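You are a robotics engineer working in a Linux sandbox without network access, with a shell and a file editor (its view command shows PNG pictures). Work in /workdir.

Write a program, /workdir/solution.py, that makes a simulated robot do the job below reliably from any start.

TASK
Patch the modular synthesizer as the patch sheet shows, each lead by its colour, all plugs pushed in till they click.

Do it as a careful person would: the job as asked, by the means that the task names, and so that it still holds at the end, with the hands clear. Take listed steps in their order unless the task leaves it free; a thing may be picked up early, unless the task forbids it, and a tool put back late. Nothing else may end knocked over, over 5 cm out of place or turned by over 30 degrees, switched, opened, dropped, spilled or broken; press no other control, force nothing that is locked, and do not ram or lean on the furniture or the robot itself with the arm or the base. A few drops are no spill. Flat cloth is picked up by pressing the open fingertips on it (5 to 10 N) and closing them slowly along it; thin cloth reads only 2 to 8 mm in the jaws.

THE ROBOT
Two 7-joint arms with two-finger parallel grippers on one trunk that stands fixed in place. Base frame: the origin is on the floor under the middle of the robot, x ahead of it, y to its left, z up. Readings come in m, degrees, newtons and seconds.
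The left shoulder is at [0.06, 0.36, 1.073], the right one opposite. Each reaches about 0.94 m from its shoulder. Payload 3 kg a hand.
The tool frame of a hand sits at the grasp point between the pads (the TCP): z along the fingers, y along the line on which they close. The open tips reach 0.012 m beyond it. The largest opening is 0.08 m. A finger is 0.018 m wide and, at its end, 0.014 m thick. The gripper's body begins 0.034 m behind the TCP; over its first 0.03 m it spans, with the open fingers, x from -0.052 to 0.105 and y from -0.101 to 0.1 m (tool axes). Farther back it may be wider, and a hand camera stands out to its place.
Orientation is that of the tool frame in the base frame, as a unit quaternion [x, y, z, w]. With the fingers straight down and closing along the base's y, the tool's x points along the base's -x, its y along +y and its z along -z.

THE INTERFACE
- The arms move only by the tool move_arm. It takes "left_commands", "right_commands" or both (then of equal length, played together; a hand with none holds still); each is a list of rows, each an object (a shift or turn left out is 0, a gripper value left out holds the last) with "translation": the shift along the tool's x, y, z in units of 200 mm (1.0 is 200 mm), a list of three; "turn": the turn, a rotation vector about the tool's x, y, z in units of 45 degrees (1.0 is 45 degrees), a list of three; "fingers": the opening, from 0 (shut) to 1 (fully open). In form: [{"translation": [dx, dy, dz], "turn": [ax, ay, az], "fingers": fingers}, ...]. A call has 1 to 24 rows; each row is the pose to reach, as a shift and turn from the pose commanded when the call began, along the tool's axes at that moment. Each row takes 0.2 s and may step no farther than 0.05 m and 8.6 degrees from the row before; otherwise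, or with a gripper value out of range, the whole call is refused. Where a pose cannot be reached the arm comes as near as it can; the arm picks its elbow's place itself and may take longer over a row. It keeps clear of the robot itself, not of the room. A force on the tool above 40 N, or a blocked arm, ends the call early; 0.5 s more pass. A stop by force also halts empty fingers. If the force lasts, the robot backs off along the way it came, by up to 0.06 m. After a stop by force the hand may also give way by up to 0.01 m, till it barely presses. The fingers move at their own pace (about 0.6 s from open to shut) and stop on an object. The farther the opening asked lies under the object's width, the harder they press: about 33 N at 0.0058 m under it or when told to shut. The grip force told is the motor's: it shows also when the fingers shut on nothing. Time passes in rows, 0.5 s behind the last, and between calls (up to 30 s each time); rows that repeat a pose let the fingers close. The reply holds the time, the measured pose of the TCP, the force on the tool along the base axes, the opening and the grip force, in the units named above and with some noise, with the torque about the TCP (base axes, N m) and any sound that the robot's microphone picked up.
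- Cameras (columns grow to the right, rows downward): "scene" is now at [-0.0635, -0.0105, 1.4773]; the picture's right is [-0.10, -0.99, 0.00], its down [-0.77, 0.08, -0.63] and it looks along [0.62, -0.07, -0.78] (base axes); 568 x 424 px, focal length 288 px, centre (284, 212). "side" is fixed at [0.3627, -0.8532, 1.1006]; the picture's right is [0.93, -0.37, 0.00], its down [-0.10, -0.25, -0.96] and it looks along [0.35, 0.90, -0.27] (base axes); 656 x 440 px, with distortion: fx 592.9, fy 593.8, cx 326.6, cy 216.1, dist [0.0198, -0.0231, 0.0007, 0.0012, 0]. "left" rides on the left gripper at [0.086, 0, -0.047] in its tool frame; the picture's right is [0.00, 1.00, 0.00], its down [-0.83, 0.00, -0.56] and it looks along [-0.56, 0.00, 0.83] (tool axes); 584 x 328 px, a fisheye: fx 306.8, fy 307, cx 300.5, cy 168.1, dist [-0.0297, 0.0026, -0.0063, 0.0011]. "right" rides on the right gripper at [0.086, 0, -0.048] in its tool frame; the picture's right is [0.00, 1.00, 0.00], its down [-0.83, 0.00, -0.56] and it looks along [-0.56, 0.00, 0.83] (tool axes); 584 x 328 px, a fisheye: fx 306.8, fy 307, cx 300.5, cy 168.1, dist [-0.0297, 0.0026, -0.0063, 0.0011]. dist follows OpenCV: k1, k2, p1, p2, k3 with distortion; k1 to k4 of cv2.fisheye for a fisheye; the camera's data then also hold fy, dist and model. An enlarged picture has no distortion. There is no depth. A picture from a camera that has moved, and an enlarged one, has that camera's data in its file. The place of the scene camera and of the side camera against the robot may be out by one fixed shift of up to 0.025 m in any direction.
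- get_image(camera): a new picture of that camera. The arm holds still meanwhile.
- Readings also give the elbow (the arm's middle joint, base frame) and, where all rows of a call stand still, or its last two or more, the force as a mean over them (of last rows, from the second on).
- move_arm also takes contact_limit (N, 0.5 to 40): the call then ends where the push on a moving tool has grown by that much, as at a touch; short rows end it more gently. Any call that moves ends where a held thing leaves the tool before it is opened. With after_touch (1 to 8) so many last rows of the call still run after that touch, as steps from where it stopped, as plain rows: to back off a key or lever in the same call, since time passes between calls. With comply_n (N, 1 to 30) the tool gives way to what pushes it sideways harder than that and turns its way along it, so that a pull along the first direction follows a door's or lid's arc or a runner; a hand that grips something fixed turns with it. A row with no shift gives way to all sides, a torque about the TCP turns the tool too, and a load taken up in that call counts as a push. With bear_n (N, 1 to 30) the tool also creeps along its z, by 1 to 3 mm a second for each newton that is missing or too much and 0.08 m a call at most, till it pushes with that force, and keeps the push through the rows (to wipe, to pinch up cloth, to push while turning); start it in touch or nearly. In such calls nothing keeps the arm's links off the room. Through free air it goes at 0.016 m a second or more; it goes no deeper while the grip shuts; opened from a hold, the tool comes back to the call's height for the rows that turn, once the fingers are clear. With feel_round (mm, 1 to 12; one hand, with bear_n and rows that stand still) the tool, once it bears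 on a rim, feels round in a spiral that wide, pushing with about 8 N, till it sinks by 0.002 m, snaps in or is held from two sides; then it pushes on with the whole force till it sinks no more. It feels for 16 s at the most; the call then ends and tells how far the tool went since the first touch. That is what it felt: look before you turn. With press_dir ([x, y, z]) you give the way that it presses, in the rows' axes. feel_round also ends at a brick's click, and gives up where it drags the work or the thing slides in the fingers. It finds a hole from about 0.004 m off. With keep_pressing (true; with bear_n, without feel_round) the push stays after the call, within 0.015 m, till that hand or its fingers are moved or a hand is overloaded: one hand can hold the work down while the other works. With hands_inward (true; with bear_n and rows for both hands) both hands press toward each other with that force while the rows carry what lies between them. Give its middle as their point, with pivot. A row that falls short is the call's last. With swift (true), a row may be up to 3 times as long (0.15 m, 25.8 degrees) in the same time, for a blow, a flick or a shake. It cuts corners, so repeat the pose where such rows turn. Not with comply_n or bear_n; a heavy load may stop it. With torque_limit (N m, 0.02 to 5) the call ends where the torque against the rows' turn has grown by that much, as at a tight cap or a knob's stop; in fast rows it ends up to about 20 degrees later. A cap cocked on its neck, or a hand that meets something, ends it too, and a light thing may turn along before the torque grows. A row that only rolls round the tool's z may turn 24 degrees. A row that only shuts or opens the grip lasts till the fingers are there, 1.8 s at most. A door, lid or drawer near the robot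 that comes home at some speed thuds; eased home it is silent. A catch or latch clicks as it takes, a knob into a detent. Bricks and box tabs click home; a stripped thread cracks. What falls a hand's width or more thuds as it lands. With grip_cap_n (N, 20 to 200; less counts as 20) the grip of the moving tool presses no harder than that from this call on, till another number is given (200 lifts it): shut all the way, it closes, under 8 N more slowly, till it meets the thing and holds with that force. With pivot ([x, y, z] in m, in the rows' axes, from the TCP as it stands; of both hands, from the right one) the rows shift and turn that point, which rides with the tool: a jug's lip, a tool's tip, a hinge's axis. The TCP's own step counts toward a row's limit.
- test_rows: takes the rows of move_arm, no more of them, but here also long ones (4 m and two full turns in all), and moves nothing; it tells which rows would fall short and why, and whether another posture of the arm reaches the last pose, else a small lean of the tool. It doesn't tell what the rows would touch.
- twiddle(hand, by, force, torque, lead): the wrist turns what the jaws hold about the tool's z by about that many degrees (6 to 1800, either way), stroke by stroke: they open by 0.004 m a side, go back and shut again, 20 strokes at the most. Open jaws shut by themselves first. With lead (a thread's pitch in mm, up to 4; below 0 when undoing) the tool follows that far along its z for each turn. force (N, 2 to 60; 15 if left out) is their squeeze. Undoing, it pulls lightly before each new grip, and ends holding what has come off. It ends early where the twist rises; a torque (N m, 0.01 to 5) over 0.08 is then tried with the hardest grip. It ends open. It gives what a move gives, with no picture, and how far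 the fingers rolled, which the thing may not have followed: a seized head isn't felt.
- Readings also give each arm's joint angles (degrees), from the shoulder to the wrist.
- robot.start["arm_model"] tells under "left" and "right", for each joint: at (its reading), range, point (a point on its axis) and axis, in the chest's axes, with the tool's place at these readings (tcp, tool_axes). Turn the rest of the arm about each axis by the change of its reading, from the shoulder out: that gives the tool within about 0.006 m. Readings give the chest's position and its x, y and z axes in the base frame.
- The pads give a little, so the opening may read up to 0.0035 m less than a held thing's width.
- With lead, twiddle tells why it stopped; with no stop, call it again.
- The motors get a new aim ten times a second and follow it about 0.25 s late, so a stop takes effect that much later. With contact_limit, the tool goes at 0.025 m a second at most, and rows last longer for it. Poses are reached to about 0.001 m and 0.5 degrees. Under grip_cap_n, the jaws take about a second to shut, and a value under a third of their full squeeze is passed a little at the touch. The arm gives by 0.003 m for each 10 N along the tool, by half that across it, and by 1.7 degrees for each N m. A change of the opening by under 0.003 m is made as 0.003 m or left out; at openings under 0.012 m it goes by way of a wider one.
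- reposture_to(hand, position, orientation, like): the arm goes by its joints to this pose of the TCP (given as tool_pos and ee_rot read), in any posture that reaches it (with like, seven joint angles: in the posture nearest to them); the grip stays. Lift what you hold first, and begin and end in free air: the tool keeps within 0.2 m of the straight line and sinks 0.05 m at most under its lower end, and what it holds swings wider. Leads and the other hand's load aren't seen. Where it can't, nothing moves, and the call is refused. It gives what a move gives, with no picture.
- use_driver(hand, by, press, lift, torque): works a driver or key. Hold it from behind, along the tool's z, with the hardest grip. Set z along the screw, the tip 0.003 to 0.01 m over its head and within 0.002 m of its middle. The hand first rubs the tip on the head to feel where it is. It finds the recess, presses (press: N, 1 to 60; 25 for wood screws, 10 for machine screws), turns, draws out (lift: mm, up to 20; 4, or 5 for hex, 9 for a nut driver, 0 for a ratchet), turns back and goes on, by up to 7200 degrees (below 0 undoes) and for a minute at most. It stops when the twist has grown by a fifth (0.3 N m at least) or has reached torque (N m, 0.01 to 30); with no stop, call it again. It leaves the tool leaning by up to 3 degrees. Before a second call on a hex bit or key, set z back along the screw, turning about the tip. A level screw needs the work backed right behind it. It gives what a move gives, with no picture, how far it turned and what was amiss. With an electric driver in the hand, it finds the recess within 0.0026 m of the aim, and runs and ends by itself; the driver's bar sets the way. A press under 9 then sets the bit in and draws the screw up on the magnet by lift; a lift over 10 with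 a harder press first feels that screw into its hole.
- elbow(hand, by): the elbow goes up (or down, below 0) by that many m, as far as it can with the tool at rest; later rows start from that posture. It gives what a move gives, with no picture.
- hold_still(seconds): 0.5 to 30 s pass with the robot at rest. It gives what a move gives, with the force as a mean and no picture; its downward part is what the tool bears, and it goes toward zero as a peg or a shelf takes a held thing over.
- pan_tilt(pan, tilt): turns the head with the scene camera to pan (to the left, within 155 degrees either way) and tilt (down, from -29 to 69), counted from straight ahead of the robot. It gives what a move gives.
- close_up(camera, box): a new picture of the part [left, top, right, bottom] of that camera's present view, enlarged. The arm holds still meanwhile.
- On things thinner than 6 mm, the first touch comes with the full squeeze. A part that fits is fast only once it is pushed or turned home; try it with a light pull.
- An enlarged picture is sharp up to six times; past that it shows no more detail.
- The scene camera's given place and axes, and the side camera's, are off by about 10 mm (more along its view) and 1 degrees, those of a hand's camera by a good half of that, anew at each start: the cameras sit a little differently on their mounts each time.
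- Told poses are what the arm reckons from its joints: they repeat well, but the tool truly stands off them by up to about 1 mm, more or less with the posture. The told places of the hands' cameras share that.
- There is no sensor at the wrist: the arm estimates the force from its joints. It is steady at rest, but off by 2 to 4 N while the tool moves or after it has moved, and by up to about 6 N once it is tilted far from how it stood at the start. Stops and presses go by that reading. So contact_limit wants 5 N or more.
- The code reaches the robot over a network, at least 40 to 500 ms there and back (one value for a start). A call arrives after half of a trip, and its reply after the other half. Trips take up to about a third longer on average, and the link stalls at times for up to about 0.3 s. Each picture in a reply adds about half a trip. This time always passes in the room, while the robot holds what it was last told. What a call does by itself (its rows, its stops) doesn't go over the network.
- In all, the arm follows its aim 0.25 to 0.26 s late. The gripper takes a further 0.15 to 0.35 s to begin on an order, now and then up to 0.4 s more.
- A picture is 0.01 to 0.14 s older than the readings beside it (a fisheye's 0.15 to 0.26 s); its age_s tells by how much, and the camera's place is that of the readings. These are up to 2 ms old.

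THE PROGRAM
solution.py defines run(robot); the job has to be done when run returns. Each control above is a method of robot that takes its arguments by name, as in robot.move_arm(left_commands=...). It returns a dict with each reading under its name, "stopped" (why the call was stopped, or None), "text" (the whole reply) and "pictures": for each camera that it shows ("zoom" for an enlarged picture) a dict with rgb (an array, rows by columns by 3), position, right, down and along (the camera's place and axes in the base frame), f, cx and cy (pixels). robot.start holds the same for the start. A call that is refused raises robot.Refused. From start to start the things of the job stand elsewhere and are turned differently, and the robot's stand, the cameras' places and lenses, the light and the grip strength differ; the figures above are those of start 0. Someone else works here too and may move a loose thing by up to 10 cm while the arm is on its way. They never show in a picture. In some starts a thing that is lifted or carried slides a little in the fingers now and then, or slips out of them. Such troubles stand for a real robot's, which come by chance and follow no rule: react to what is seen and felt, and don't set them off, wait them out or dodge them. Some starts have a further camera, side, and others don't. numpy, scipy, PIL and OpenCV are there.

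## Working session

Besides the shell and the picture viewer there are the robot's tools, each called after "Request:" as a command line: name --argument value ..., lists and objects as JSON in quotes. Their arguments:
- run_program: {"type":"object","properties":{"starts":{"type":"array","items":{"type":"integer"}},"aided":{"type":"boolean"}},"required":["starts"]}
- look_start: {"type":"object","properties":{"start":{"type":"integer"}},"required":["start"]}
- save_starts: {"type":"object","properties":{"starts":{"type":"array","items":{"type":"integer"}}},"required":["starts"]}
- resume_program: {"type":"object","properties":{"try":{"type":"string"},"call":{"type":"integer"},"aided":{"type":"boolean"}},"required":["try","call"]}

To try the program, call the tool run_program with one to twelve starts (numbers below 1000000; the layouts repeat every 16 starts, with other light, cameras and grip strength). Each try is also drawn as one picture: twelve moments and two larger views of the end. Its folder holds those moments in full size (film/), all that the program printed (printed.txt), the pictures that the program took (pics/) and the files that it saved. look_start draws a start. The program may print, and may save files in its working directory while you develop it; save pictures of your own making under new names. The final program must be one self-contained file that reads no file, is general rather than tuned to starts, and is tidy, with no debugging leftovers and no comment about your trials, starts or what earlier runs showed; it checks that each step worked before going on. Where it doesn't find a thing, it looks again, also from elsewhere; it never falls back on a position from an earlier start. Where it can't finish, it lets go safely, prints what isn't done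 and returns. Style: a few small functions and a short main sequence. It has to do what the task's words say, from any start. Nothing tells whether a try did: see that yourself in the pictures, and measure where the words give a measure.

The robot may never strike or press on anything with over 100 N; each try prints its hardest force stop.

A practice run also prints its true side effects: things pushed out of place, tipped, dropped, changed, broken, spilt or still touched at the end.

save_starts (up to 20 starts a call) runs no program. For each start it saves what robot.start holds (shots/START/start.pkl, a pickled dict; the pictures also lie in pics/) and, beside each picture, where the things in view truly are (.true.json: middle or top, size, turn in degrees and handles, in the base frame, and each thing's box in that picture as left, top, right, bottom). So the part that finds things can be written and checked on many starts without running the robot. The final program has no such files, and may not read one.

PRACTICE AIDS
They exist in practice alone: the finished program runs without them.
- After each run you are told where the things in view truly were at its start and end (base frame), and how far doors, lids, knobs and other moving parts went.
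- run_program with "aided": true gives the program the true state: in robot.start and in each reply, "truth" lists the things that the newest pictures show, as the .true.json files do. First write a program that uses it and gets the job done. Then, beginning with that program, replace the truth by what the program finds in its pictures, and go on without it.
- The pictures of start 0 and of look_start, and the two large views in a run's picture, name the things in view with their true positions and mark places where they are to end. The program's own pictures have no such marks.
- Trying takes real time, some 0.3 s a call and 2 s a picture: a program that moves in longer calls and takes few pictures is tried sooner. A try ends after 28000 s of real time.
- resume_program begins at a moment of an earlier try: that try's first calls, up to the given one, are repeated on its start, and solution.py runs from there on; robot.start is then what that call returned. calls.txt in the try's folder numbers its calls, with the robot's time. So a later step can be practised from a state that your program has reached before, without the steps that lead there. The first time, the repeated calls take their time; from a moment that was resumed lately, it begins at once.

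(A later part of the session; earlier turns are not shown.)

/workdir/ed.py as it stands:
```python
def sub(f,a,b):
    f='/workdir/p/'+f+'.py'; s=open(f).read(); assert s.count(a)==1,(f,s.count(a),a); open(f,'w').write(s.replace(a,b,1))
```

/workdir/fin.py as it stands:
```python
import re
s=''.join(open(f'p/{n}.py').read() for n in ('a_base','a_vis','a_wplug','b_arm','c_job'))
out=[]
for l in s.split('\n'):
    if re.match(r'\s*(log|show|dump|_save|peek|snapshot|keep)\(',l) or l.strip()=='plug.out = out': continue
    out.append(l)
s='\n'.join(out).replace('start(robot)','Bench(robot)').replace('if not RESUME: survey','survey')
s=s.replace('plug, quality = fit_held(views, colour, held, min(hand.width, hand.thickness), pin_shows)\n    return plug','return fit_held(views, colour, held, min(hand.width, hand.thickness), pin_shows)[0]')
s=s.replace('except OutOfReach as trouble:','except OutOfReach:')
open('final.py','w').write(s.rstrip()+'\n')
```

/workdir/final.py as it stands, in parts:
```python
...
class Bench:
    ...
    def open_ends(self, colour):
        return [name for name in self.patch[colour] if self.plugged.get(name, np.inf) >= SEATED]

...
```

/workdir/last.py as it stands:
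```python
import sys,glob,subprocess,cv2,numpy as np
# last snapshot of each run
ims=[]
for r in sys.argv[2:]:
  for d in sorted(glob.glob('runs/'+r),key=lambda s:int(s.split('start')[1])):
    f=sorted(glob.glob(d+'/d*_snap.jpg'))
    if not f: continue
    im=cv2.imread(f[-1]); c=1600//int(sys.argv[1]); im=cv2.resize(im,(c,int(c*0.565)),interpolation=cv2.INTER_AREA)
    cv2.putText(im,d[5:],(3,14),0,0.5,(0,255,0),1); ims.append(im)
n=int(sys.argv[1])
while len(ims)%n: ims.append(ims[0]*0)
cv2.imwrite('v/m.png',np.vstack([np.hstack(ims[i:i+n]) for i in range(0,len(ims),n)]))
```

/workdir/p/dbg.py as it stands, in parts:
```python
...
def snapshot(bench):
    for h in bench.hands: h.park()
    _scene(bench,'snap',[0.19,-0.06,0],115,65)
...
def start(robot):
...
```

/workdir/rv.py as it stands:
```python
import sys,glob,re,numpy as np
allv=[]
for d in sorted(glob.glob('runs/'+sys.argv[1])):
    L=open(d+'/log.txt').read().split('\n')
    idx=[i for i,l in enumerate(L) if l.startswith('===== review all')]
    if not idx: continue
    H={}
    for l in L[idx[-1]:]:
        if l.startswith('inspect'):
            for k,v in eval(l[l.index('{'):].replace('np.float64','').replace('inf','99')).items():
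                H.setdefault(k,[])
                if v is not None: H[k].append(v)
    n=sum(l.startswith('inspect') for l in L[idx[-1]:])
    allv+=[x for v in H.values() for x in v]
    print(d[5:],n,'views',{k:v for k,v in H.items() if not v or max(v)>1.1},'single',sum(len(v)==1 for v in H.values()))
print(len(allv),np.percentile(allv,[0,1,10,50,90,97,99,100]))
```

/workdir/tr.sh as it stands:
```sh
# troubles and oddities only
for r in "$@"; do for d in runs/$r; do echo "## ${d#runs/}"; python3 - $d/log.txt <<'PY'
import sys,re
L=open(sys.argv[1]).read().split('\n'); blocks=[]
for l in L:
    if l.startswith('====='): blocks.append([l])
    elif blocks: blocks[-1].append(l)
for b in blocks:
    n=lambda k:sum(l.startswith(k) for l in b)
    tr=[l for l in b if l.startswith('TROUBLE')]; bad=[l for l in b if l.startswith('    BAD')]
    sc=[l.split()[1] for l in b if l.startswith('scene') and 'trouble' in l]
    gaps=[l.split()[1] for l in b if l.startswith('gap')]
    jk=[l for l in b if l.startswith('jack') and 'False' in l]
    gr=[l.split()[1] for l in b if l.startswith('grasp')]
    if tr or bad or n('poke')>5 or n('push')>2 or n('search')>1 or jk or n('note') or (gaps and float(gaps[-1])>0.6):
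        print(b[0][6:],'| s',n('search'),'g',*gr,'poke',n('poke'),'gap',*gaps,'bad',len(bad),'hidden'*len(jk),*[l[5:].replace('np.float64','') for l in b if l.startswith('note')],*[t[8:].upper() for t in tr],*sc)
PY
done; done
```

Request:
run_program --starts '[64,65,66,67,68,69,70,71,72,73,74,75]'

```text
start 64: the program ran to its end; ended at 1485 s after 826 calls; force stops 0; side effects: none; picture: runs/030_start64/film.png
truly, at the start (base frame, m): yellow patch lead middle [0.679, 0.228, 0.743]; yellow plug middle [0.656, 0.135, 0.745], turned -68.0 degrees; yellow plug middle [0.617, 0.155, 0.745], turned -167.0 degrees; green patch lead middle [0.573, -0.277, 0.743]; green plug middle [0.593, -0.183, 0.745], turned 15.0 degrees; green plug middle [0.633, -0.202, 0.745], turned 5.0 degrees; red patch lead middle [0.886, 0.368, 0.743]; red plug middle [0.891, 0.272, 0.745], turned -150.0 degrees; red plug middle [0.847, 0.28, 0.745], turned -150.0 degrees; blue patch lead middle [0.638, 0.398, 0.743]; blue plug middle [0.67, 0.308, 0.745], turned -134.0 degrees; blue plug middle [0.626, 0.303, 0.745], turned -34.0 degrees; orange patch lead middle [0.663, -0.365, 0.743]; orange plug middle [0.606, -0.288, 0.745], turned 62.0 degrees; orange plug middle [0.645, -0.27, 0.745], turned 64.0 degrees; purple patch lead middle [0.635, -0.101, 0.743]
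truly, at the end (base frame, m): yellow patch lead middle [0.833, 0.098, 0.843]; yellow plug middle [0.793, 0.053, 0.804], turned -169.0 degrees; yellow plug middle [0.786, 0.137, 0.804], turned 28.0 degrees; green patch lead middle [0.777, -0.007, 0.823]; green plug middle [0.757, 0.05, 0.804], turned 121.0 degrees; green plug middle [0.767, -0.077, 0.804], turned 30.0 degrees; red patch lead middle [0.837, 0.045, 0.821]; red plug middle [0.796, 0.01, 0.803], turned 8.0 degrees; red plug middle [0.789, 0.101, 0.804], turned -16.0 degrees; blue patch lead middle [0.791, 0.096, 0.85]; blue plug middle [0.746, 0.182, 0.804], turned -19.0 degrees; blue plug middle [0.76, 0.007, 0.804], turned -170.0 degrees; orange patch lead middle [0.841, -0.06, 0.817]; orange plug middle [0.799, -0.026, 0.804], turned -174.0 degrees; orange plug middle [0.808, -0.121, 0.804], turned 23.0 degrees; purple patch lead middle [0.834, -0.084, 0.821]
All plugs are in.

start 65: the program ran to its end; ended at 1247 s after 749 calls; force stops 0; side effects: none; picture: runs/030_start65/film.png
truly, at the start (base frame, m): yellow patch lead middle [0.651, 0.321, 0.743]; yellow plug middle [0.636, 0.226, 0.745], turned -63.0 degrees; yellow plug middle [0.595, 0.243, 0.745], turned -162.0 degrees; green patch lead middle [0.644, -0.185, 0.745]; green plug middle [0.572, -0.116, 0.745], turned 180.0 degrees; green plug middle [0.614, -0.103, 0.745], turned 161.0 degrees; red patch lead middle [0.888, 0.413, 0.743]; red plug middle [0.866, 0.32, 0.745], turned -167.0 degrees; red plug middle [0.827, 0.34, 0.745], turned -167.0 degrees; blue patch lead middle [0.588, 0.455, 0.743]; blue plug middle [0.609, 0.362, 0.745], turned -141.0 degrees; blue plug middle [0.565, 0.362,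 0.745], turned -41.0 degrees; orange patch lead middle [0.582, -0.303, 0.743]; orange plug middle [0.61, -0.211, 0.745], turned 110.0 degrees; orange plug middle [0.648, -0.233, 0.745], turned -8.0 degrees; purple patch lead middle [0.651, 0.054, 0.743]
truly, at the end (base frame, m): yellow patch lead middle [0.822, 0.132, 0.852]; yellow plug middle [0.776, 0.089, 0.804], turned -166.0 degrees; yellow plug middle [0.781, 0.173, 0.804], turned 21.0 degrees; green patch lead middle [0.785, 0.035, 0.849]; green plug middle [0.732, -0.035, 0.804], turned 22.0 degrees; green plug middle [0.74, 0.091, 0.804], turned 14.0 degrees; red patch lead middle [0.819, 0.074, 0.821]; red plug middle [0.773, 0.046, 0.804], turned 6.0 degrees; red plug middle [0.779, 0.137, 0.804], turned -25.0 degrees; blue patch lead middle [0.782, 0.135, 0.849]; blue plug middle [0.748, 0.223, 0.804], turned -29.0 degrees; blue plug middle [0.738, 0.048, 0.804], turned -124.0 degrees; orange patch lead middle [0.808, -0.031, 0.819]; orange plug middle [0.771, 0.01, 0.804], turned -173.0 degrees; orange plug middle [0.765, -0.086, 0.804], turned 16.0 degrees; purple patch lead middle [0.768, -0.078, 0.818]
All plugs are in.

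start 66: the program ran to its end; ended at 1664 s after 1117 calls; force stops 0; side effects: none; picture: runs/030_start66/film.png
truly, at the start (base frame, m): yellow patch lead middle [0.635, 0.443, 0.743]; yellow plug middle [0.674, 0.356, 0.745], turned -95.0 degrees; yellow plug middle [0.631, 0.347, 0.745], turned -129.0 degrees; green patch lead middle [0.749, -0.244, 0.743]; green plug middle [0.739, -0.148, 0.745], turned 33.0 degrees; green plug middle [0.783, -0.154, 0.745], turned 133.0 degrees; red patch lead middle [0.758, 0.528, 0.743]; red plug middle [0.799, 0.442, 0.745], turned -128.0 degrees; red plug middle [0.756, 0.432, 0.745], turned -128.0 degrees; blue patch lead middle [0.668, 0.532, 0.743]; blue plug middle [0.691, 0.439, 0.745], turned -139.0 degrees; blue plug middle [0.646, 0.439, 0.746], turned 90.0 degrees; orange patch lead middle [0.678, -0.24, 0.743]; orange plug middle [0.632, -0.155, 0.745], turned 155.0 degrees; orange plug middle [0.674, -0.144, 0.745], turned 55.0 degrees; purple patch lead middle [0.629, 0.175, 0.743]
truly, at the end (base frame, m): yellow patch lead middle [0.834, 0.229, 0.833]; yellow plug middle [0.79, 0.275, 0.804], turned 13.0 degrees; yellow plug middle [0.786, 0.191, 0.804], turned -25.0 degrees; green patch lead middle [0.76, 0.13, 0.833]; green plug middle [0.744, 0.066, 0.804], turned -42.0 degrees; green plug middle [0.75, 0.193, 0.804], turned 178.0 degrees; red patch lead middle [0.829, 0.18, 0.819]; red plug middle [0.784, 0.148, 0.803], turned 6.0 degrees; red plug middle [0.788, 0.239, 0.804], turned -24.0 degrees; blue patch lead middle [0.794, 0.237, 0.845]; blue plug middle [0.748, 0.15, 0.804], turned 20.0 degrees; blue plug middle [0.756, 0.325, 0.803], turned -28.0 degrees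; orange patch lead middle [0.753, 0.044, 0.813]; orange plug middle [0.782, 0.112, 0.804], turned -74.0 degrees; orange plug middle [0.778, 0.016, 0.804], turned -44.0 degrees; purple patch lead middle [0.766, 0.016, 0.827]
All plugs are in.

start 67: the program ran to its end; ended at 1271 s after 763 calls; force stops 0; side effects: none; picture: runs/030_start67/film.png
truly, at the start (base frame, m): yellow patch lead middle [0.638, 0.265, 0.743]; yellow plug middle [0.629, 0.173, 0.745], turned -49.0 degrees; yellow plug middle [0.586, 0.182, 0.745], turned -156.0 degrees; green patch lead middle [0.613, -0.314, 0.743]; green plug middle [0.611, -0.218, 0.745], turned 28.0 degrees; green plug middle [0.654, -0.228, 0.745], turned 128.0 degrees; red patch lead middle [0.787, 0.371, 0.743]; red plug middle [0.791, 0.275, 0.745], turned -151.0 degrees; red plug middle [0.747, 0.284, 0.745], turned -151.0 degrees; blue patch lead middle [0.629, 0.36, 0.743]; blue plug middle [0.606, 0.268, 0.745], turned -68.0 degrees; blue plug middle [0.567, 0.288, 0.745], turned -68.0 degrees; orange patch lead middle [0.673, -0.414, 0.743]; orange plug middle [0.647, -0.322, 0.745], turned 142.0 degrees; orange plug middle [0.691, -0.32, 0.745], turned 43.0 degrees; purple patch lead middle [0.526, -0.023, 0.743]
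truly, at the end (base frame, m): yellow patch lead middle [0.807, 0.095, 0.847]; yellow plug middle [0.76, 0.054, 0.804], turned -156.0 degrees; yellow plug middle [0.763, 0.138, 0.804], turned 22.0 degrees; green patch lead middle [0.764, -0.01, 0.856]; green plug middle [0.724, 0.055, 0.804], turned 92.0 degrees; green plug middle [0.72, -0.072, 0.804], turned 24.0 degrees; red patch lead middle [0.802, 0.04, 0.82]; red plug middle [0.758, 0.011, 0.804], turned -1.0 degrees; red plug middle [0.761, 0.102, 0.804], turned -24.0 degrees; blue patch lead middle [0.763, 0.098, 0.849]; blue plug middle [0.728, 0.187, 0.804], turned -27.0 degrees; blue plug middle [0.722, 0.012, 0.803], turned -173.0 degrees; orange patch lead middle [0.797, -0.064, 0.821]; orange plug middle [0.757, -0.025, 0.803], turned -175.0 degrees; orange plug middle [0.754, -0.121, 0.804], turned 18.0 degrees; purple patch lead middle [0.783, -0.086, 0.821]
All plugs are in.

start 68: the program ran to its end; ended at 1388 s after 791 calls; force stops 0; side effects: none; picture: runs/030_start68/film.png
truly, at the start (base frame, m): yellow patch lead middle [0.714, 0.351, 0.743]; yellow plug middle [0.719, 0.255, 0.745], turned -51.0 degrees; yellow plug middle [0.675, 0.263, 0.745], turned -150.0 degrees; green patch lead middle [0.57, -0.333, 0.744]; green plug middle [0.6, -0.242, 0.745], turned 4.0 degrees; green plug middle [0.637, -0.266, 0.745], turned 3.0 degrees; red patch lead middle [0.823, 0.316, 0.743]; red plug middle [0.849, 0.224, 0.745], turned -137.0 degrees; red plug middle [0.805, 0.222, 0.745], turned -137.0 degrees; blue patch lead middle [0.566, 0.244, 0.743]; blue plug middle [0.584, 0.151, 0.745], turned -142.0 degrees; blue plug middle [0.54, 0.153, 0.745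], turned -43.0 degrees; orange patch lead middle [0.596, -0.437, 0.743]; orange plug middle [0.584, -0.341, 0.745], turned 113.0 degrees; orange plug middle [0.628, -0.346, 0.745], turned 33.0 degrees; purple patch lead middle [0.638, -0.178, 0.743]
truly, at the end (base frame, m): yellow patch lead middle [0.837, 0.021, 0.844]; yellow plug middle [0.787, 0.064, 0.804], turned -25.0 degrees; yellow plug middle [0.785, -0.02, 0.804], turned 174.0 degrees; green patch lead middle [0.795, -0.08, 0.829]; green plug middle [0.746, -0.146, 0.804], turned 24.0 degrees; green plug middle [0.749, -0.019, 0.803], turned -36.0 degrees; red patch lead middle [0.764, -0.001, 0.817]; red plug middle [0.784, -0.063, 0.804], turned -177.0 degrees; red plug middle [0.787, 0.028, 0.803], turned 23.0 degrees; blue patch lead middle [0.788, 0.031, 0.842]; blue plug middle [0.753, 0.113, 0.804], turned -28.0 degrees; blue plug middle [0.748, -0.062, 0.804], turned -112.0 degrees; orange patch lead middle [0.821, -0.138, 0.817]; orange plug middle [0.783, -0.099, 0.804], turned 178.0 degrees; orange plug middle [0.781, -0.195, 0.804], turned 22.0 degrees; purple patch lead middle [0.812, -0.163, 0.822]
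All plugs are in.

start 69: the program ran to its end; ended at 1385 s after 791 calls; force stops 0; side effects: none; picture: runs/030_start69/film.png
truly, at the start (base frame, m): yellow patch lead middle [0.674, 0.384, 0.743]; yellow plug middle [0.723, 0.302, 0.745], turned -22.0 degrees; yellow plug middle [0.681, 0.288, 0.745], turned -122.0 degrees; green patch lead middle [0.75, -0.395, 0.743]; green plug middle [0.679, -0.331, 0.745], turned 75.0 degrees; green plug middle [0.715, -0.306, 0.745], turned 175.0 degrees; red patch lead middle [0.853, 0.399, 0.743]; red plug middle [0.861, 0.304, 0.745], turned -149.0 degrees; red plug middle [0.818, 0.311, 0.745], turned -148.0 degrees; blue patch lead middle [0.549, 0.313, 0.743]; blue plug middle [0.622, 0.252, 0.745], turned -103.0 degrees; blue plug middle [0.587, 0.225, 0.745], turned -3.0 degrees; orange patch lead middle [0.586, -0.301, 0.743]; orange plug middle [0.582, -0.205, 0.745], turned 135.0 degrees; orange plug middle [0.626, -0.214, 0.745], turned 29.0 degrees; purple patch lead middle [0.594, -0.121, 0.743]
truly, at the end (base frame, m): yellow patch lead middle [0.789, 0.076, 0.824]; yellow plug middle [0.75, 0.048, 0.804], turned 57.0 degrees; yellow plug middle [0.739, 0.131, 0.804], turned -21.0 degrees; green patch lead middle [0.765, -0.011, 0.86]; green plug middle [0.714, 0.043, 0.803], turned 131.0 degrees; green plug middle [0.731, -0.083, 0.803], turned 40.0 degrees; red patch lead middle [0.791, 0.066, 0.849]; red plug middle [0.756, 0.005, 0.804], turned -160.0 degrees; red plug middle [0.744, 0.096, 0.804], turned 29.0 degrees; blue patch lead middle [0.74, 0.089, 0.844]; blue plug middle [0.72, 0.0, 0.804], turned 108.0 degrees; blue plug middle [0.697, 0.174, 0.804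], turned -18.0 degrees; orange patch lead middle [0.807, -0.064, 0.827]; orange plug middle [0.773, -0.126, 0.804], turned -17.0 degrees; orange plug middle [0.761, -0.03, 0.804], turned 173.0 degrees; purple patch lead middle [0.793, -0.079, 0.822]
All plugs are in.

start 70: the program ran to its end; ended at 1174 s after 789 calls; force stops 0; side effects: none; picture: runs/030_start70/film.png
truly, at the start (base frame, m): yellow patch lead middle [0.686, 0.356, 0.743]; yellow plug middle [0.734, 0.273, 0.745], turned -23.0 degrees; yellow plug middle [0.692, 0.261, 0.745], turned -123.0 degrees; green patch lead middle [0.738, -0.486, 0.756]; green plug middle [0.686, -0.406, 0.746], turned 27.0 degrees; green plug middle [0.734, -0.394, 0.747], turned 5.0 degrees; red patch lead middle [0.901, 0.316, 0.743]; red plug middle [0.885, 0.222, 0.745], turned -163.0 degrees; red plug middle [0.844, 0.239, 0.745], turned -163.0 degrees; blue patch lead middle [0.597, 0.281, 0.743]; blue plug middle [0.651, 0.202, 0.745], turned -119.0 degrees; blue plug middle [0.609, 0.186, 0.745], turned -19.0 degrees; orange patch lead middle [0.621, -0.338, 0.743]; orange plug middle [0.591, -0.247, 0.745], turned 50.0 degrees; orange plug middle [0.635, -0.243, 0.745], turned 45.0 degrees; purple patch lead middle [0.59, -0.177, 0.743]
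truly, at the end (base frame, m): yellow patch lead middle [0.774, 0.033, 0.826]; yellow plug middle [0.778, -0.012, 0.804], turned 133.0 degrees; yellow plug middle [0.783, 0.073, 0.804], turned -29.0 degrees; green patch lead middle [0.765, -0.06, 0.83]; green plug middle [0.742, -0.009, 0.804], turned 112.0 degrees; green plug middle [0.735, -0.136, 0.804], turned 120.0 degrees; red patch lead middle [0.83, -0.019, 0.841]; red plug middle [0.776, -0.054, 0.804], turned -1.0 degrees; red plug middle [0.781, 0.037, 0.804], turned -17.0 degrees; blue patch lead middle [0.778, 0.033, 0.861]; blue plug middle [0.75, 0.123, 0.804], turned -31.0 degrees; blue plug middle [0.74, -0.052, 0.804], turned 177.0 degrees; orange patch lead middle [0.815, -0.135, 0.837]; orange plug middle [0.768, -0.186, 0.804], turned -28.0 degrees; orange plug middle [0.774, -0.09, 0.803], turned 147.0 degrees; purple patch lead middle [0.753, -0.144, 0.816]
All plugs are in.

start 71: the program ran to its end; ended at 1144 s after 764 calls; force stops 0; side effects: none; picture: runs/030_start71/film.png
truly, at the start (base frame, m): yellow patch lead middle [0.712, 0.42, 0.743]; yellow plug middle [0.711, 0.324, 0.745], turned -54.0 degrees; yellow plug middle [0.669, 0.335, 0.745], turned -154.0 degrees; green patch lead middle [0.637, -0.227, 0.743]; green plug middle [0.586, -0.143, 0.745], turned 140.0 degrees; green plug middle [0.63, -0.146, 0.745], turned 76.0 degrees; red patch lead middle [0.9, 0.435, 0.743]; red plug middle [0.899, 0.339, 0.745], turned -154.0 degrees; red plug middle [0.856, 0.35, 0.745], turned -153.0 degrees; blue patch lead middle [0.569, 0.292, 0.743]; blue plug middle [0.628, 0.217, 0.745], turned -115.0 degrees; blue plug middle [0.588, 0.198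, 0.745], turned -15.0 degrees; orange patch lead middle [0.573, -0.318, 0.743]; orange plug middle [0.576, -0.222, 0.745], turned 125.0 degrees; orange plug middle [0.618, -0.233, 0.745], turned 3.0 degrees; purple patch lead middle [0.603, 0.001, 0.743]
truly, at the end (base frame, m): yellow patch lead middle [0.793, 0.136, 0.845]; yellow plug middle [0.756, 0.088, 0.804], turned -161.0 degrees; yellow plug middle [0.745, 0.171, 0.804], turned 30.0 degrees; green patch lead middle [0.771, 0.038, 0.853]; green plug middle [0.737, -0.043, 0.804], turned 32.0 degrees; green plug middle [0.72, 0.083, 0.803], turned 28.0 degrees; red patch lead middle [0.8, 0.082, 0.82]; red plug middle [0.762, 0.045, 0.804], turned 16.0 degrees; red plug middle [0.75, 0.136, 0.804], turned -7.0 degrees; blue patch lead middle [0.756, 0.132, 0.849]; blue plug middle [0.726, 0.041, 0.803], turned 42.0 degrees; blue plug middle [0.703, 0.214, 0.804], turned -17.0 degrees; orange patch lead middle [0.811, -0.021, 0.821]; orange plug middle [0.766, 0.01, 0.803], turned -171.0 degrees; orange plug middle [0.779, -0.086, 0.804], turned 28.0 degrees; purple patch lead middle [0.803, -0.048, 0.819]
All plugs are in.

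start 72: the program ran to its end; ended at 1617 s after 1056 calls; force stops 0; side effects: none; picture: runs/030_start72/film.png
truly, at the start (base frame, m): yellow patch lead middle [0.706, 0.427, 0.744]; yellow plug middle [0.705, 0.332, 0.746], turned 56.0 degrees; yellow plug middle [0.662, 0.341, 0.745], turned -32.0 degrees; green patch lead middle [0.661, -0.267, 0.743]; green plug middle [0.674, -0.172, 0.745], turned 19.0 degrees; green plug middle [0.715, -0.188, 0.745], turned 118.0 degrees; red patch lead middle [0.777, 0.518, 0.743]; red plug middle [0.807, 0.427, 0.745], turned -136.0 degrees; red plug middle [0.763, 0.423, 0.745], turned -135.0 degrees; blue patch lead middle [0.715, 0.347, 0.743]; blue plug middle [0.702, 0.251, 0.745], turned -57.0 degrees; blue plug middle [0.662, 0.27, 0.745], turned -60.0 degrees; orange patch lead middle [0.546, -0.239, 0.743]; orange plug middle [0.557, -0.143, 0.745], turned 120.0 degrees; orange plug middle [0.598, -0.158, 0.745], turned 20.0 degrees; purple patch lead middle [0.613, 0.071, 0.743]
truly, at the end (base frame, m): yellow patch lead middle [0.778, 0.218, 0.841]; yellow plug middle [0.798, 0.153, 0.804], turned 127.0 degrees; yellow plug middle [0.799, 0.237, 0.804], turned 28.0 degrees; green patch lead middle [0.758, 0.068, 0.824]; green plug middle [0.762, 0.154, 0.804], turned 105.0 degrees; green plug middle [0.761, 0.027, 0.803], turned -26.0 degrees; red patch lead middle [0.842, 0.144, 0.818]; red plug middle [0.798, 0.11, 0.804], turned 24.0 degrees; red plug middle [0.799, 0.201, 0.804], turned -20.0 degrees; blue patch lead middle [0.804, 0.201, 0.84]; blue plug middle [0.762, 0.111, 0.804], turned 94.0 degrees; blue plug middle [0.763, 0.286, 0.803], turned -22.0 degrees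; orange patch lead middle [0.798, -0.007, 0.842]; orange plug middle [0.798, 0.074, 0.804], turned -63.0 degrees; orange plug middle [0.797, -0.022, 0.804], turned -26.0 degrees; purple patch lead middle [0.825, 0.014, 0.822]
All plugs are in.

start 73: the program ran to its end; ended at 2492 s after 1292 calls; force stops 0; side effects: none; picture: runs/030_start73/film.png
truly, at the start (base frame, m): yellow patch lead middle [0.713, 0.365, 0.743]; yellow plug middle [0.69, 0.272, 0.745], turned -68.0 degrees; yellow plug middle [0.651, 0.292, 0.745], turned -171.0 degrees; green patch lead middle [0.637, -0.193, 0.743]; green plug middle [0.576, -0.119, 0.745], turned 67.0 degrees; green plug middle [0.615, -0.1, 0.745], turned 171.0 degrees; red patch lead middle [0.795, 0.474, 0.743]; red plug middle [0.842, 0.391, 0.745], turned -124.0 degrees; red plug middle [0.799, 0.378, 0.745], turned -124.0 degrees; blue patch lead middle [0.682, 0.455, 0.743]; blue plug middle [0.714, 0.364, 0.746], turned 96.0 degrees; blue plug middle [0.67, 0.36, 0.745], turned -12.0 degrees; orange patch lead middle [0.687, -0.294, 0.743]; orange plug middle [0.614, -0.231, 0.745], turned 177.0 degrees; orange plug middle [0.651, -0.207, 0.746], turned -61.0 degrees; purple patch lead middle [0.704, -0.039, 0.743]
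truly, at the end (base frame, m): yellow patch lead middle [0.842, 0.156, 0.828]; yellow plug middle [0.793, 0.128, 0.804], turned 7.0 degrees; yellow plug middle [0.792, 0.212, 0.804], turned -19.0 degrees; green patch lead middle [0.792, 0.07, 0.823]; green plug middle [0.76, 0.001, 0.804], turned 50.0 degrees; green plug middle [0.757, 0.127, 0.803], turned 93.0 degrees; red patch lead middle [0.833, 0.115, 0.819]; red plug middle [0.794, 0.085, 0.803], turned 17.0 degrees; red plug middle [0.793, 0.176, 0.804], turned -16.0 degrees; blue patch lead middle [0.797, 0.17, 0.844]; blue plug middle [0.755, 0.26, 0.804], turned 160.0 degrees; blue plug middle [0.758, 0.085, 0.804], turned -172.0 degrees; orange patch lead middle [0.788, -0.005, 0.819]; orange plug middle [0.795, 0.049, 0.804], turned 93.0 degrees; orange plug middle [0.796, -0.047, 0.804], turned -36.0 degrees; purple patch lead middle [0.766, -0.014, 0.831]
All plugs are in.

start 74: the program ran to its end; ended at 1237 s after 773 calls; force stops 0; side effects: none; picture: runs/030_start74/film.png
truly, at the start (base frame, m): yellow patch lead middle [0.698, 0.44, 0.743]; yellow plug middle [0.732, 0.351, 0.745], turned -33.0 degrees; yellow plug middle [0.689, 0.345, 0.745], turned -133.0 degrees; green patch lead middle [0.663, -0.174, 0.743]; green plug middle [0.609, -0.093, 0.745], turned 56.0 degrees; green plug middle [0.651, -0.081, 0.745], turned 160.0 degrees; red patch lead middle [0.766, 0.469, 0.743]; red plug middle [0.821, 0.39, 0.745], turned -118.0 degrees; red plug middle [0.78, 0.374, 0.745], turned -118.0 degrees; blue patch lead middle [0.509, 0.408, 0.742]; blue plug middle [0.583, 0.347, 0.745], turned 27.0 degrees; blue plug middle [0.547, 0.321, 0.745], turned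 27.0 degrees; orange patch lead middle [0.631, -0.295, 0.743]; orange plug middle [0.597, -0.205, 0.745], turned 148.0 degrees; orange plug middle [0.64, -0.2, 0.745], turned 48.0 degrees; purple patch lead middle [0.569, -0.011, 0.743]
truly, at the end (base frame, m): yellow patch lead middle [0.809, 0.151, 0.824]; yellow plug middle [0.77, 0.134, 0.804], turned 4.0 degrees; yellow plug middle [0.769, 0.217, 0.804], turned -26.0 degrees; green patch lead middle [0.734, 0.041, 0.823]; green plug middle [0.735, 0.006, 0.804], turned -30.0 degrees; green plug middle [0.734, 0.133, 0.804], turned -179.0 degrees; red patch lead middle [0.813, 0.14, 0.846]; red plug middle [0.77, 0.091, 0.804], turned -176.0 degrees; red plug middle [0.77, 0.182, 0.804], turned 22.0 degrees; blue patch lead middle [0.773, 0.176, 0.844]; blue plug middle [0.733, 0.265, 0.804], turned -24.0 degrees; blue plug middle [0.734, 0.09, 0.803], turned -171.0 degrees; orange patch lead middle [0.815, 0.013, 0.852]; orange plug middle [0.771, 0.055, 0.804], turned -155.0 degrees; orange plug middle [0.771, -0.041, 0.803], turned 17.0 degrees; purple patch lead middle [0.798, -0.038, 0.823]
All plugs are in.

start 75: the program ran to its end; ended at 1251 s after 766 calls; force stops 0; side effects: none; picture: runs/030_start75/film.png
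truly, at the start (base frame, m): yellow patch lead middle [0.76, 0.367, 0.744]; yellow plug middle [0.724, 0.277, 0.745], turned -43.0 degrees; yellow plug middle [0.688, 0.304, 0.746], turned -37.0 degrees; green patch lead middle [0.74, -0.416, 0.756]; green plug middle [0.668, -0.356, 0.745], turned 45.0 degrees; green plug middle [0.705, -0.329, 0.747], turned 19.0 degrees; red patch lead middle [0.765, 0.366, 0.745]; red plug middle [0.837, 0.308, 0.745], turned -52.0 degrees; red plug middle [0.809, 0.278, 0.746], turned 124.0 degrees; blue patch lead middle [0.535, 0.267, 0.743]; blue plug middle [0.576, 0.181, 0.745], turned -128.0 degrees; blue plug middle [0.533, 0.172, 0.745], turned -28.0 degrees; orange patch lead middle [0.545, -0.251, 0.743]; orange plug middle [0.554, -0.156, 0.745], turned 121.0 degrees; orange plug middle [0.596, -0.17, 0.745], turned 113.0 degrees; purple patch lead middle [0.599, -0.107, 0.743]
truly, at the end (base frame, m): yellow patch lead middle [0.757, 0.088, 0.833]; yellow plug middle [0.753, 0.038, 0.804], turned 121.0 degrees; yellow plug middle [0.75, 0.122, 0.804], turned -23.0 degrees; green patch lead middle [0.767, -0.03, 0.846]; green plug middle [0.717, 0.037, 0.804], turned 97.0 degrees; green plug middle [0.72, -0.09, 0.804], turned -153.0 degrees; red patch lead middle [0.789, 0.026, 0.828]; red plug middle [0.754, -0.005, 0.803], turned 170.0 degrees; red plug middle [0.751, 0.086, 0.804], turned 26.0 degrees; blue patch lead middle [0.755, 0.08, 0.844]; blue plug middle [0.713, 0.169, 0.803], turned -30.0 degrees; blue plug middle [0.718, -0.006, 0.804], turned -171.0 degrees; orange patch lead middle [0.797, -0.079, 0.827]; orange plug middle [0.758, -0.137, 0.804], turned -22.0 degrees; orange plug middle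 [0.755, -0.041, 0.804], turned 177.0 degrees; purple patch lead middle [0.78, -0.091, 0.822]
All plugs are in.
```

```bash
cd /workdir && sh tr.sh '030_*' && python3 rv.py '030_*' && python3 last.py 3 '030_*'
```

```text
## 030_start64
blue FILTER CV 0 1246.5 | s 1 g 4.0 3.5 poke 5 gap 2.3 2.5 2.4 4.5 0.3 bad 0 hiddenhidden sweep (0, 1) 0.0
review all 0 0 | s 0 g poke 0 gap bad 0  unseen {'FILTER IN'}
## 030_start65
## 030_start66
orange VCA IN 0 179.2 | s 1 g 5.6 6.6 poke 2 gap 1.1 bad 0 
pink MAIN IN 0 471.1 | s 1 g 9.5 10.6 poke 3 gap 1.0 bad 0 
pink VCA OUT 0 548.2 | s 1 g 8.0 5.5 poke 8 gap 4.1 3.9 4.2 1.3 1.3 1.6 6.0 5.0 2.6 3.6 3.5 3.2 bad 0 hidden sweep (0, 1) 0.0 sweep (-1, 0) 30 sweep (0, -1) -30 across 76 {'red': 0.02, 'orange': 0.31} tracked 0.0017 [5, 5] 0.79 ('ORANGE', 'VCA OUT') 77
pink VCA OUT 0 859.2 | s 1 g 15.2 14.6 poke 7 gap 4.4 4.2 1.8 5.7 1.3 1.3 0.4 bad 0 hidden sweep (0, 1) 0.0 sweep (-1, 0) 30
orange FILTER OUT 0 1001.2 | s 1 g 4.9 5.0 poke 2 gap -0.9 bad 0  unseen {'VCA IN'}
purple ENV OUT 0 1159.6 | s 1 g 4.6 2.9 poke 2 gap -0.9 bad 0 hidden
green ENV GATE 0 1229.7 | s 1 g 7.4 11.3 poke 4 gap 1.2 1.3 1.4 1.1 bad 0  sweep (0, 1) -37.5
blue FILTER CV 0 1493.9 | s 1 g 0.5 0.0 poke 4 gap 1.8 1.7 1.2 -1.7 bad 0 hidden sweep (0, 1) 0.0
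review all 0 0 | s 0 g poke 0 gap bad 0  unseen {'VCA OUT', 'VCA IN'}
## 030_start67
## 030_start68
yellow KEYS PITCH 0 509.3 | s 1 g 6.8 4.9 poke 2 gap 6.2 -0.8 bad 0 hidden
green KEYS GATE 0 1046.3 | s 1 g 3.5 2.5 poke 2 gap 6.0 -0.7 bad 0 hidden
## 030_start69
pink VCA OUT 0 686.8 | s 1 g 12.8 14.2 poke 2 gap 0.8 bad 0 
## 030_start70
review all 0 0 | s 0 g poke 0 gap bad 0  unseen {'VCO RAMP'}
## 030_start71
## 030_start72
pink VCA OUT 0 572.0 | s 1 g 11.7 5.8 poke 5 gap 2.5 2.1 2.2 0.2 bad 0  sweep (0, 1) 0.0
purple ENV OUT 0 747.5 | s 1 g 6.7 4.9 poke 12 gap 4.1 2.3 2.2 2.8 2.2 1.9 2.9 2.2 2.1 2.4 2.2 2.4 bad 0  sweep (0, 1) 0.0 sweep (1, 0) -30 sweep (0, -1) 30 across 100 {'orange': 0.25} tracked 0.0004 [5, 3] 0.46 ('ORANGE', 'ENV OUT') 101
orange FILTER OUT 0 1153.0 | s 1 g 12.1 11.9 poke 3 gap 0.1 bad 1 
review all 0 0 | s 0 g poke 0 gap bad 0  unseen {'VCA IN'}
## 030_start73
orange FILTER OUT 0 333.6 | s 1 g 13.6 11.0 poke 2 gap 6.3 -0.5 bad 0  unreachable
yellow VCO PITCH 0 442.5 | s 1 g 7.8 8.4 poke 2 gap 4.6 -1.1 bad 1 
pink VCA OUT 0 722.2 | s 1 g 8.7 5.0 poke 2 gap -0.2 bad 0 hidden
purple VCA CV 0 807.7 | s 1 g 6.5 6.0 poke 11 gap 3.1 2.5 2.3 2.1 2.3 2.2 2.2 2.0 1.7 1.9 2.2 2.2 bad 0 hiddenhidden sweep (0, 1) 37.5 sweep ((1.0), 0) -30.0 sweep (0, -1) 30.0 across 88 {'pink': 0.23} tracked 0.0006 [5, 2] 0.32 unseen {'VCA CV'} ('PINK', 'VCA CV') 89
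green ENV GATE 0 1490.9 | s 1 g 5.1 5.1 poke 11 gap 4.5 1.6 2.3 4.9 4.7 4.9 4.6 2.9 2.3 4.7 3.0 2.8 bad 0 hiddenhiddenhidden sweep (0, 1) 37.5 sweep ((1.0), 0) -30.0 sweep (0, -1) 30.0 across 147 {'orange': 0.2, 'purple': 0.07} tracked 0.0003 [5, 2] 0.19 ('ORANGE', 'ENV GATE') 148
orange FILTER OUT 0 2124.6 | s 1 g 13.2 10.2 poke 2 gap 4.9 -0.6 bad 0  unreachable
## 030_start74
blue FILTER CV 0 1063.4 | s 1 g 0.5 0.0 poke 4 gap 3.3 1.4 1.4 3.0 -0.7 bad 0  sweep (0, 1) 0.0
## 030_start75
pink VCA OUT 0 624.9 | s 1 g 9.8 11.6 poke 2 gap -0.5 bad 1 
030_start64 13 views {'FILTER IN': []} single 5
030_start65 9 views {} single 7
030_start66 12 views {'VCA IN': [], 'VCA CV': [0.4, 1.2, 0.6], 'VCA OUT': []} single 6
030_start67 8 views {} single 8
030_start68 11 views {} single 6
030_start69 10 views {} single 7
030_start70 13 views {'VCO RAMP': []} single 6
030_start71 8 views {} single 7
030_start72 12 views {'VCA IN': []} single 4
030_start73 10 views {'ENV OUT': [2.6, 1.0, 0.2]} single 9
030_start74 11 views {'ENV GATE': [-0.2, 0.2, -0.8, 1.2]} single 8
030_start75 10 views {'MAIN IN': [1.2, -1.0]} single 7
329 [-2.    -1.8   -0.8   -0.2    0.4    0.8    1.144  2.6  ]
```

View /workdir/v/m.png

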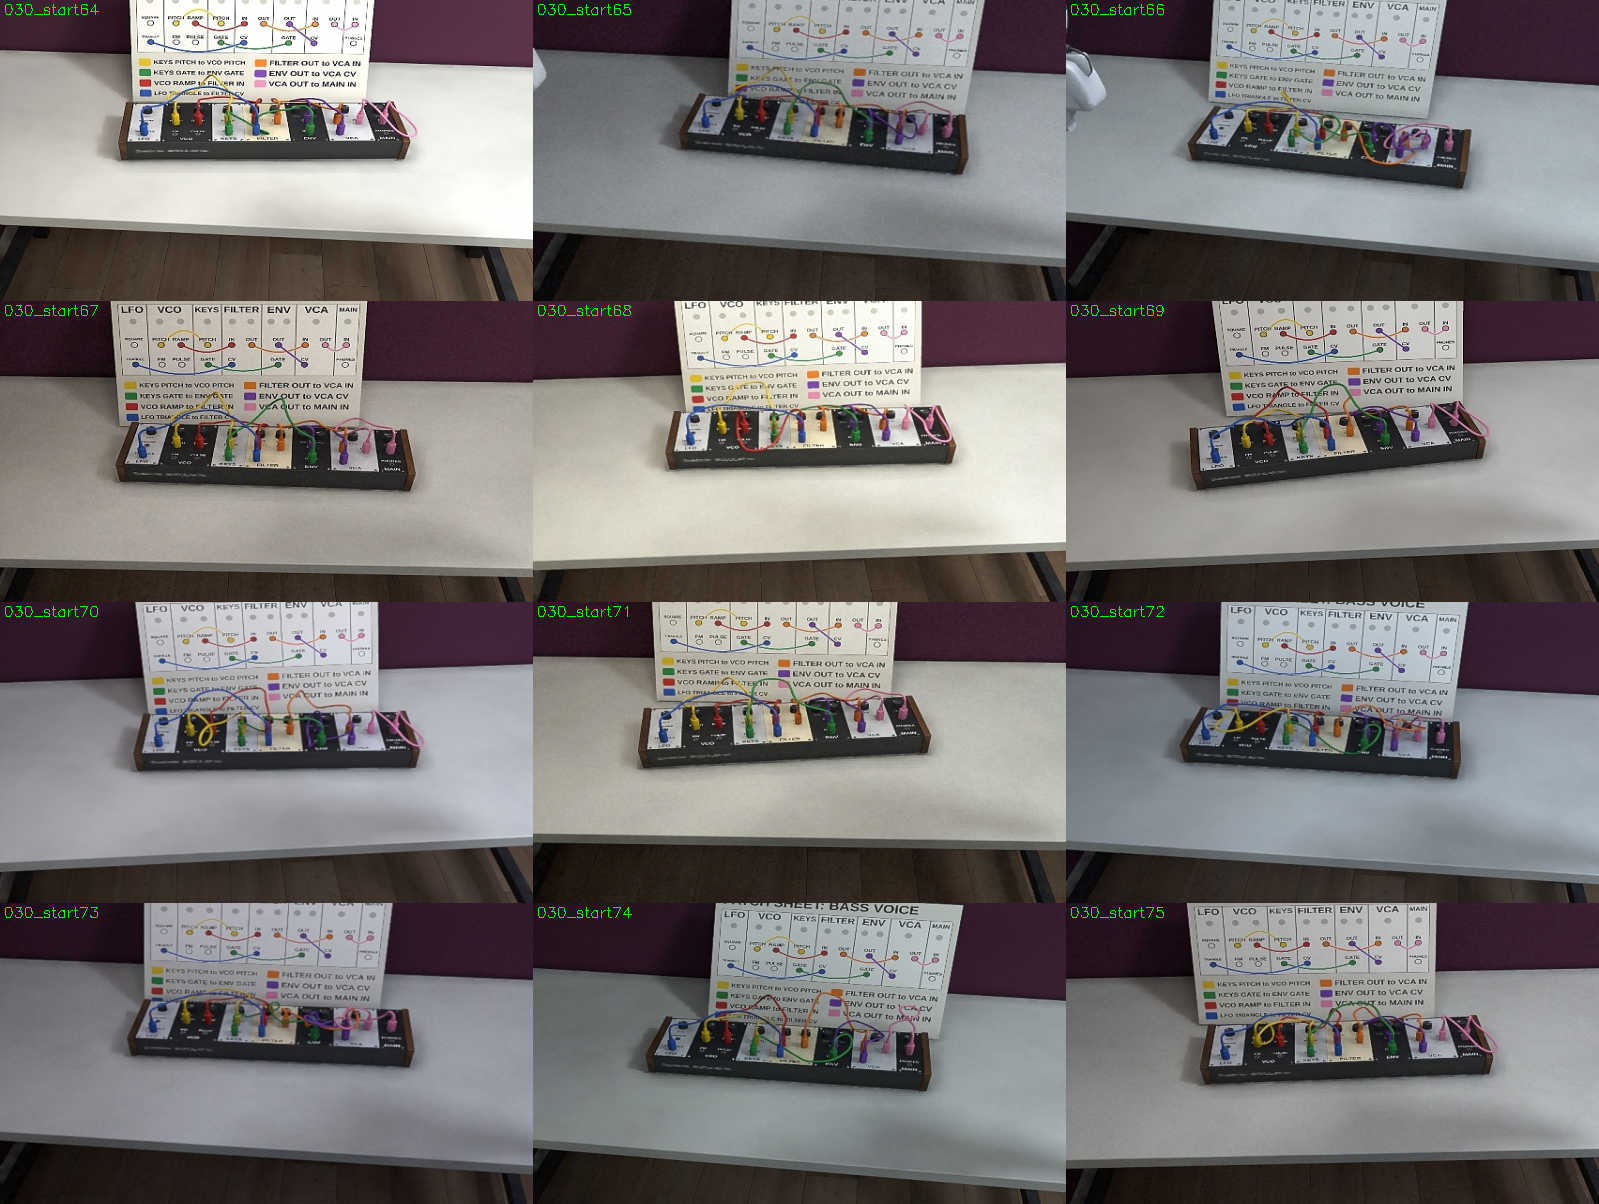

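```bash
cd /workdir && grep -H -B1 -A2 '^    BAD' runs/030_*/log.txt | cut -c1-420; grep -h 'inspect' runs/030_start66/log.txt | grep 'VCA OUT' | cut -c1-250
```

```text
runs/030_start72/log.txt-gap 0.1 [-0.6  0.6 -0.4]
runs/030_start72/log.txt:    BAD left t=1231.3 at [0.7887, 0.0749, 0.8408] F [0.1, 1.7, -3.7] w 0.0183 q [13, 51, 10, 83, -32, 29, 44] el [0.35, 0.28, 1.21] ["stopped in row 1 (left hand): the force on the tool changed by as much as was asked; the commanded pose now lies on the row's line, as far along as the tool got"] [-0.0, 22.0, -0.0]
runs/030_start72/log.txt-    ok  left t=1234.7 at [0.7993, 0.0738, 0.8756] F [0.8, 3.5, -3.6] w 0.0798 q [14, 49, 10, 81, -29, 32, 41] el [0.34, 0.28, 1.22]  [-0.0, 22.0, -0.0]
runs/030_start72/log.txt-    ok  left t=1239.4 at [0.7591, 0.0742, 0.925] F [1.9, 1.2, -0.3] w 0.08 q [12, 38, 12, 93, -30, 32, 44] el [0.31, 0.29, 1.27]  [-0.0, 22.0, -0.0]
--
runs/030_start73/log.txt-    ok  left t=462.1 at [0.6524, 0.2952, 0.7701] F [0.3, 0.7, -2.1] w 0.0201 q [7, 36, 0, 120, 20, 19, 50] el [0.31, 0.33, 1.28]  [61.0, -3.0, 9.0]
runs/030_start73/log.txt:    BAD left t=464.1 at [0.6527, 0.2953, 0.7569] F [0.7, 0.8, 0.2] w 0.0201 q [7, 38, 0, 119, 20, 18, 49] el [0.32, 0.33, 1.27] ["stopped in row 4 (left hand): the force on the tool changed by as much as was asked; the commanded pose now lies on the row's line, as far along as the tool got"] [61.0, -3.0, 9.0]
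runs/030_start73/log.txt-    ok  left t=465.2 at [0.6529, 0.2953, 0.7579] F [0.4, 0.6, -0.3] w 0.0201 q [7, 38, 0, 119, 20, 18, 49] el [0.32, 0.33, 1.27]  [61.0, -3.0, 9.0]
runs/030_start73/log.txt-short by 0.0012405152693303334
--
runs/030_start75/log.txt-    ok  right t=638.3 at [0.6551, -0.2503, 0.7723] F [-1.7, -0.1, 1.6] w 0.0199 q [6, 36, 5, 119, 18, 16, -10] el [0.31, -0.33, 1.28]  [3.0, 8.0, -9.0]
runs/030_start75/log.txt:    BAD right t=640.2 at [0.6555, -0.2504, 0.7571] F [0.0, 2.2, 0.5] w 0.0199 q [5, 39, 5, 118, 18, 15, -11] el [0.32, -0.33, 1.27] ["stopped in row 4 (right hand): the force on the tool changed by as much as was asked; the commanded pose now lies on the row's line, as far along as the tool got"] [2.0, 8.0, -9.0]
runs/030_start75/log.txt-    ok  right t=641.1 at [0.6552, -0.2502, 0.7581] F [-1.6, 1.5, -0.2] w 0.0199 q [5, 38, 5, 118, 18, 15, -11] el [0.32, -0.33, 1.27]  [2.0, 8.0, -9.0]
runs/030_start75/log.txt-short by 0.0007570760252905151
inspect 78 VCA OUT 0 {'VCA OUT': inf, 'MAIN IN': np.float64(-0.2)}
inspect 100 VCA OUT 0 {'VCA OUT': np.float64(-0.8), 'MAIN IN': np.float64(-0.8)}
inspect 171 ENV GATE 0 {'ENV GATE': None, 'VCA IN': None, 'ENV OUT': None, 'VCA CV': np.float64(0.4), 'VCA OUT': None}
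inspect 172 VCA IN 0 {'VCA IN': None, 'VCA CV': np.float64(1.2), 'VCA OUT': None, 'MAIN IN': np.float64(0.2)}
inspect 173 VCA OUT 0 {'VCA OUT': None, 'MAIN IN': np.float64(-1.0)}
inspect 176 VCA IN 35 {'VCA IN': None, 'ENV OUT': np.float64(-0.6), 'VCA CV': None, 'VCA OUT': None, 'MAIN IN': np.float64(0.4)}
inspect 177 VCA OUT 35 {'VCA IN': None, 'VCA OUT': None, 'MAIN IN': np.float64(0.6)}
inspect 178 VCA IN -35 {'VCA IN': None, 'VCA CV': np.float64(0.6), 'VCA OUT': None, 'MAIN IN': None}
inspect 179 VCA OUT -35 {'VCA IN': None, 'VCA CV': None, 'VCA OUT': None, 'MAIN IN': np.float64(-2.0)}
```

```bash
cd /workdir && mkdir -p p_030 && cp p/*.py p_030/ && python3 - <<'E'
from ed import sub
sub('c_job', """    snapshot(bench)
    left = [f'{colour} to {name}' for colour in bench.patch or {} for name in bench.open_ends(colour)]
    print('Not done: ' + (', '.join(left) or 'the whole patch') if left or not bench.patch else 'All plugs are in.')""",
"""    snapshot(bench)
    print(outcome(bench))""")
sub('c_job', """def run(robot):
    bench, faults = start(robot), (Trouble, robot.Refused)
""", """def outcome(bench):
    if not bench.patch:
        return 'Not done: the whole patch'
    missing = [f'{colour} to {name}' for colour in bench.patch for name in bench.open_ends(colour)]
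    return 'Not done: ' + ', '.join(missing) if missing else 'All plugs are in.'


def run(robot):
    bench = start(robot)
    faults = (Trouble, robot.Refused, ValueError, cv2.error)  # the last two: a fit to a poor picture
""")
E
python3 fin.py && wc -l final.py && python3 -m py_compile final.py && (python3 -m pyflakes final.py 2>&1 | head) ; awk 'length>120' final.py | head; grep -nE 'log\(|show\(|dump\(|_save|peek|snapshot|keep\(|RESUME|LIMIT|open\(|pickle|print\(' final.py
python3 - <<'E'
import ast,re,collections
s=open('/workdir/final.py').read(); t=ast.parse(s)
names=collections.Counter(re.findall(r'[A-Za-z_]\w*',s))
for n in ast.walk(t):
    if isinstance(n,(ast.FunctionDef,ast.ClassDef)) and names[n.name]<2: print('unused def',n.name)
    if isinstance(n,ast.FunctionDef):
        st=collections.Counter(); ld=collections.Counter()
        for m in ast.walk(n):
            if isinstance(m,ast.Name): (st if isinstance(m.ctx,ast.Store) else ld)[m.id]+=1
        for a in n.args.args:
            if not ld[a.arg] and a.arg not in('self','cls'): print('unused arg',n.name,a.arg)
        for k in st:
            if not ld[k] and k!='_': print('unused var',n.name,k)
for n in t.body:
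    if isinstance(n,ast.Assign):
        for m in ast.walk(n.targets[0]):
            if isinstance(m,ast.Name) and names[m.id]<2: print('unused const',m.id)
L=sorted(((n.end_lineno-n.lineno+1,n.name) for n in ast.walk(t) if isinstance(n,ast.FunctionDef)),reverse=True); print(len(L),L[:12])
E
grep -n '#' final.py | grep -v '# ----'
```

```text
1248 final.py
python3.13: No module named pyflakes
1242:        print('Stopped:', trouble)
1248:    print(outcome(bench))
unused arg take bench
unused def __call__
unused def force
118 [(34, 'fit_plug'), (30, 'regrip'), (27, 'spot_plugs'), (27, 'grasps'), (24, 'read_sheet'), (23, 'calibrate'), (22, 'plug_in'), (21, 'review'), (21, 'push_home'), (20, 'insert'), (19, 'patch_lead'), (19, 'find_hole')]
16:# The synthesizer in its own frame: x to the right along the rows of jacks, y to
17:# the back, z up, origin on top of the first jack.
30:# The sheet in its own frame: origin at its lower left corner, x to the right, y up its face.
34:# Hue, its tolerance, saturation and least brightness of the leads.
39:# A plug in its own frame: x along the pin, origin on the shoulder that seats on the jack.
41:SEATED = 0.0019  # a plug that has not clicked stands higher than this
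43:# The hand camera in the tool frame.
273:# Corners of the plug's convex parts: barrel, strain relief and pin.
422:        if abs(self.angles[1]) <= 85 or self.twist >= 5:  # with level fingers, yaw and roll cannot be told apart
564:# Points that fill the hand, in the tool frame: fingers, palm, wrist, a box on its back, camera.
580:        self.plugged = {}  # for each jack with a plug, how far that stands above its seat
738:# The grip for plugging in: the lean lets the cable out past the palm.
791:    if not helper:  # the camera's told place in the tool frame varies with the posture
995:# Where to feel for the hole, in mm to the side of and behind its expected place.
1048:    slant = -0.15 * unit((mouth - hand.shoulder) * [1, 1, 0]) - UP  # the arm gives up and outward
1237:    faults = (Trouble, robot.Refused, ValueError, cv2.error)  # the last two: a fit to a poor picture
```

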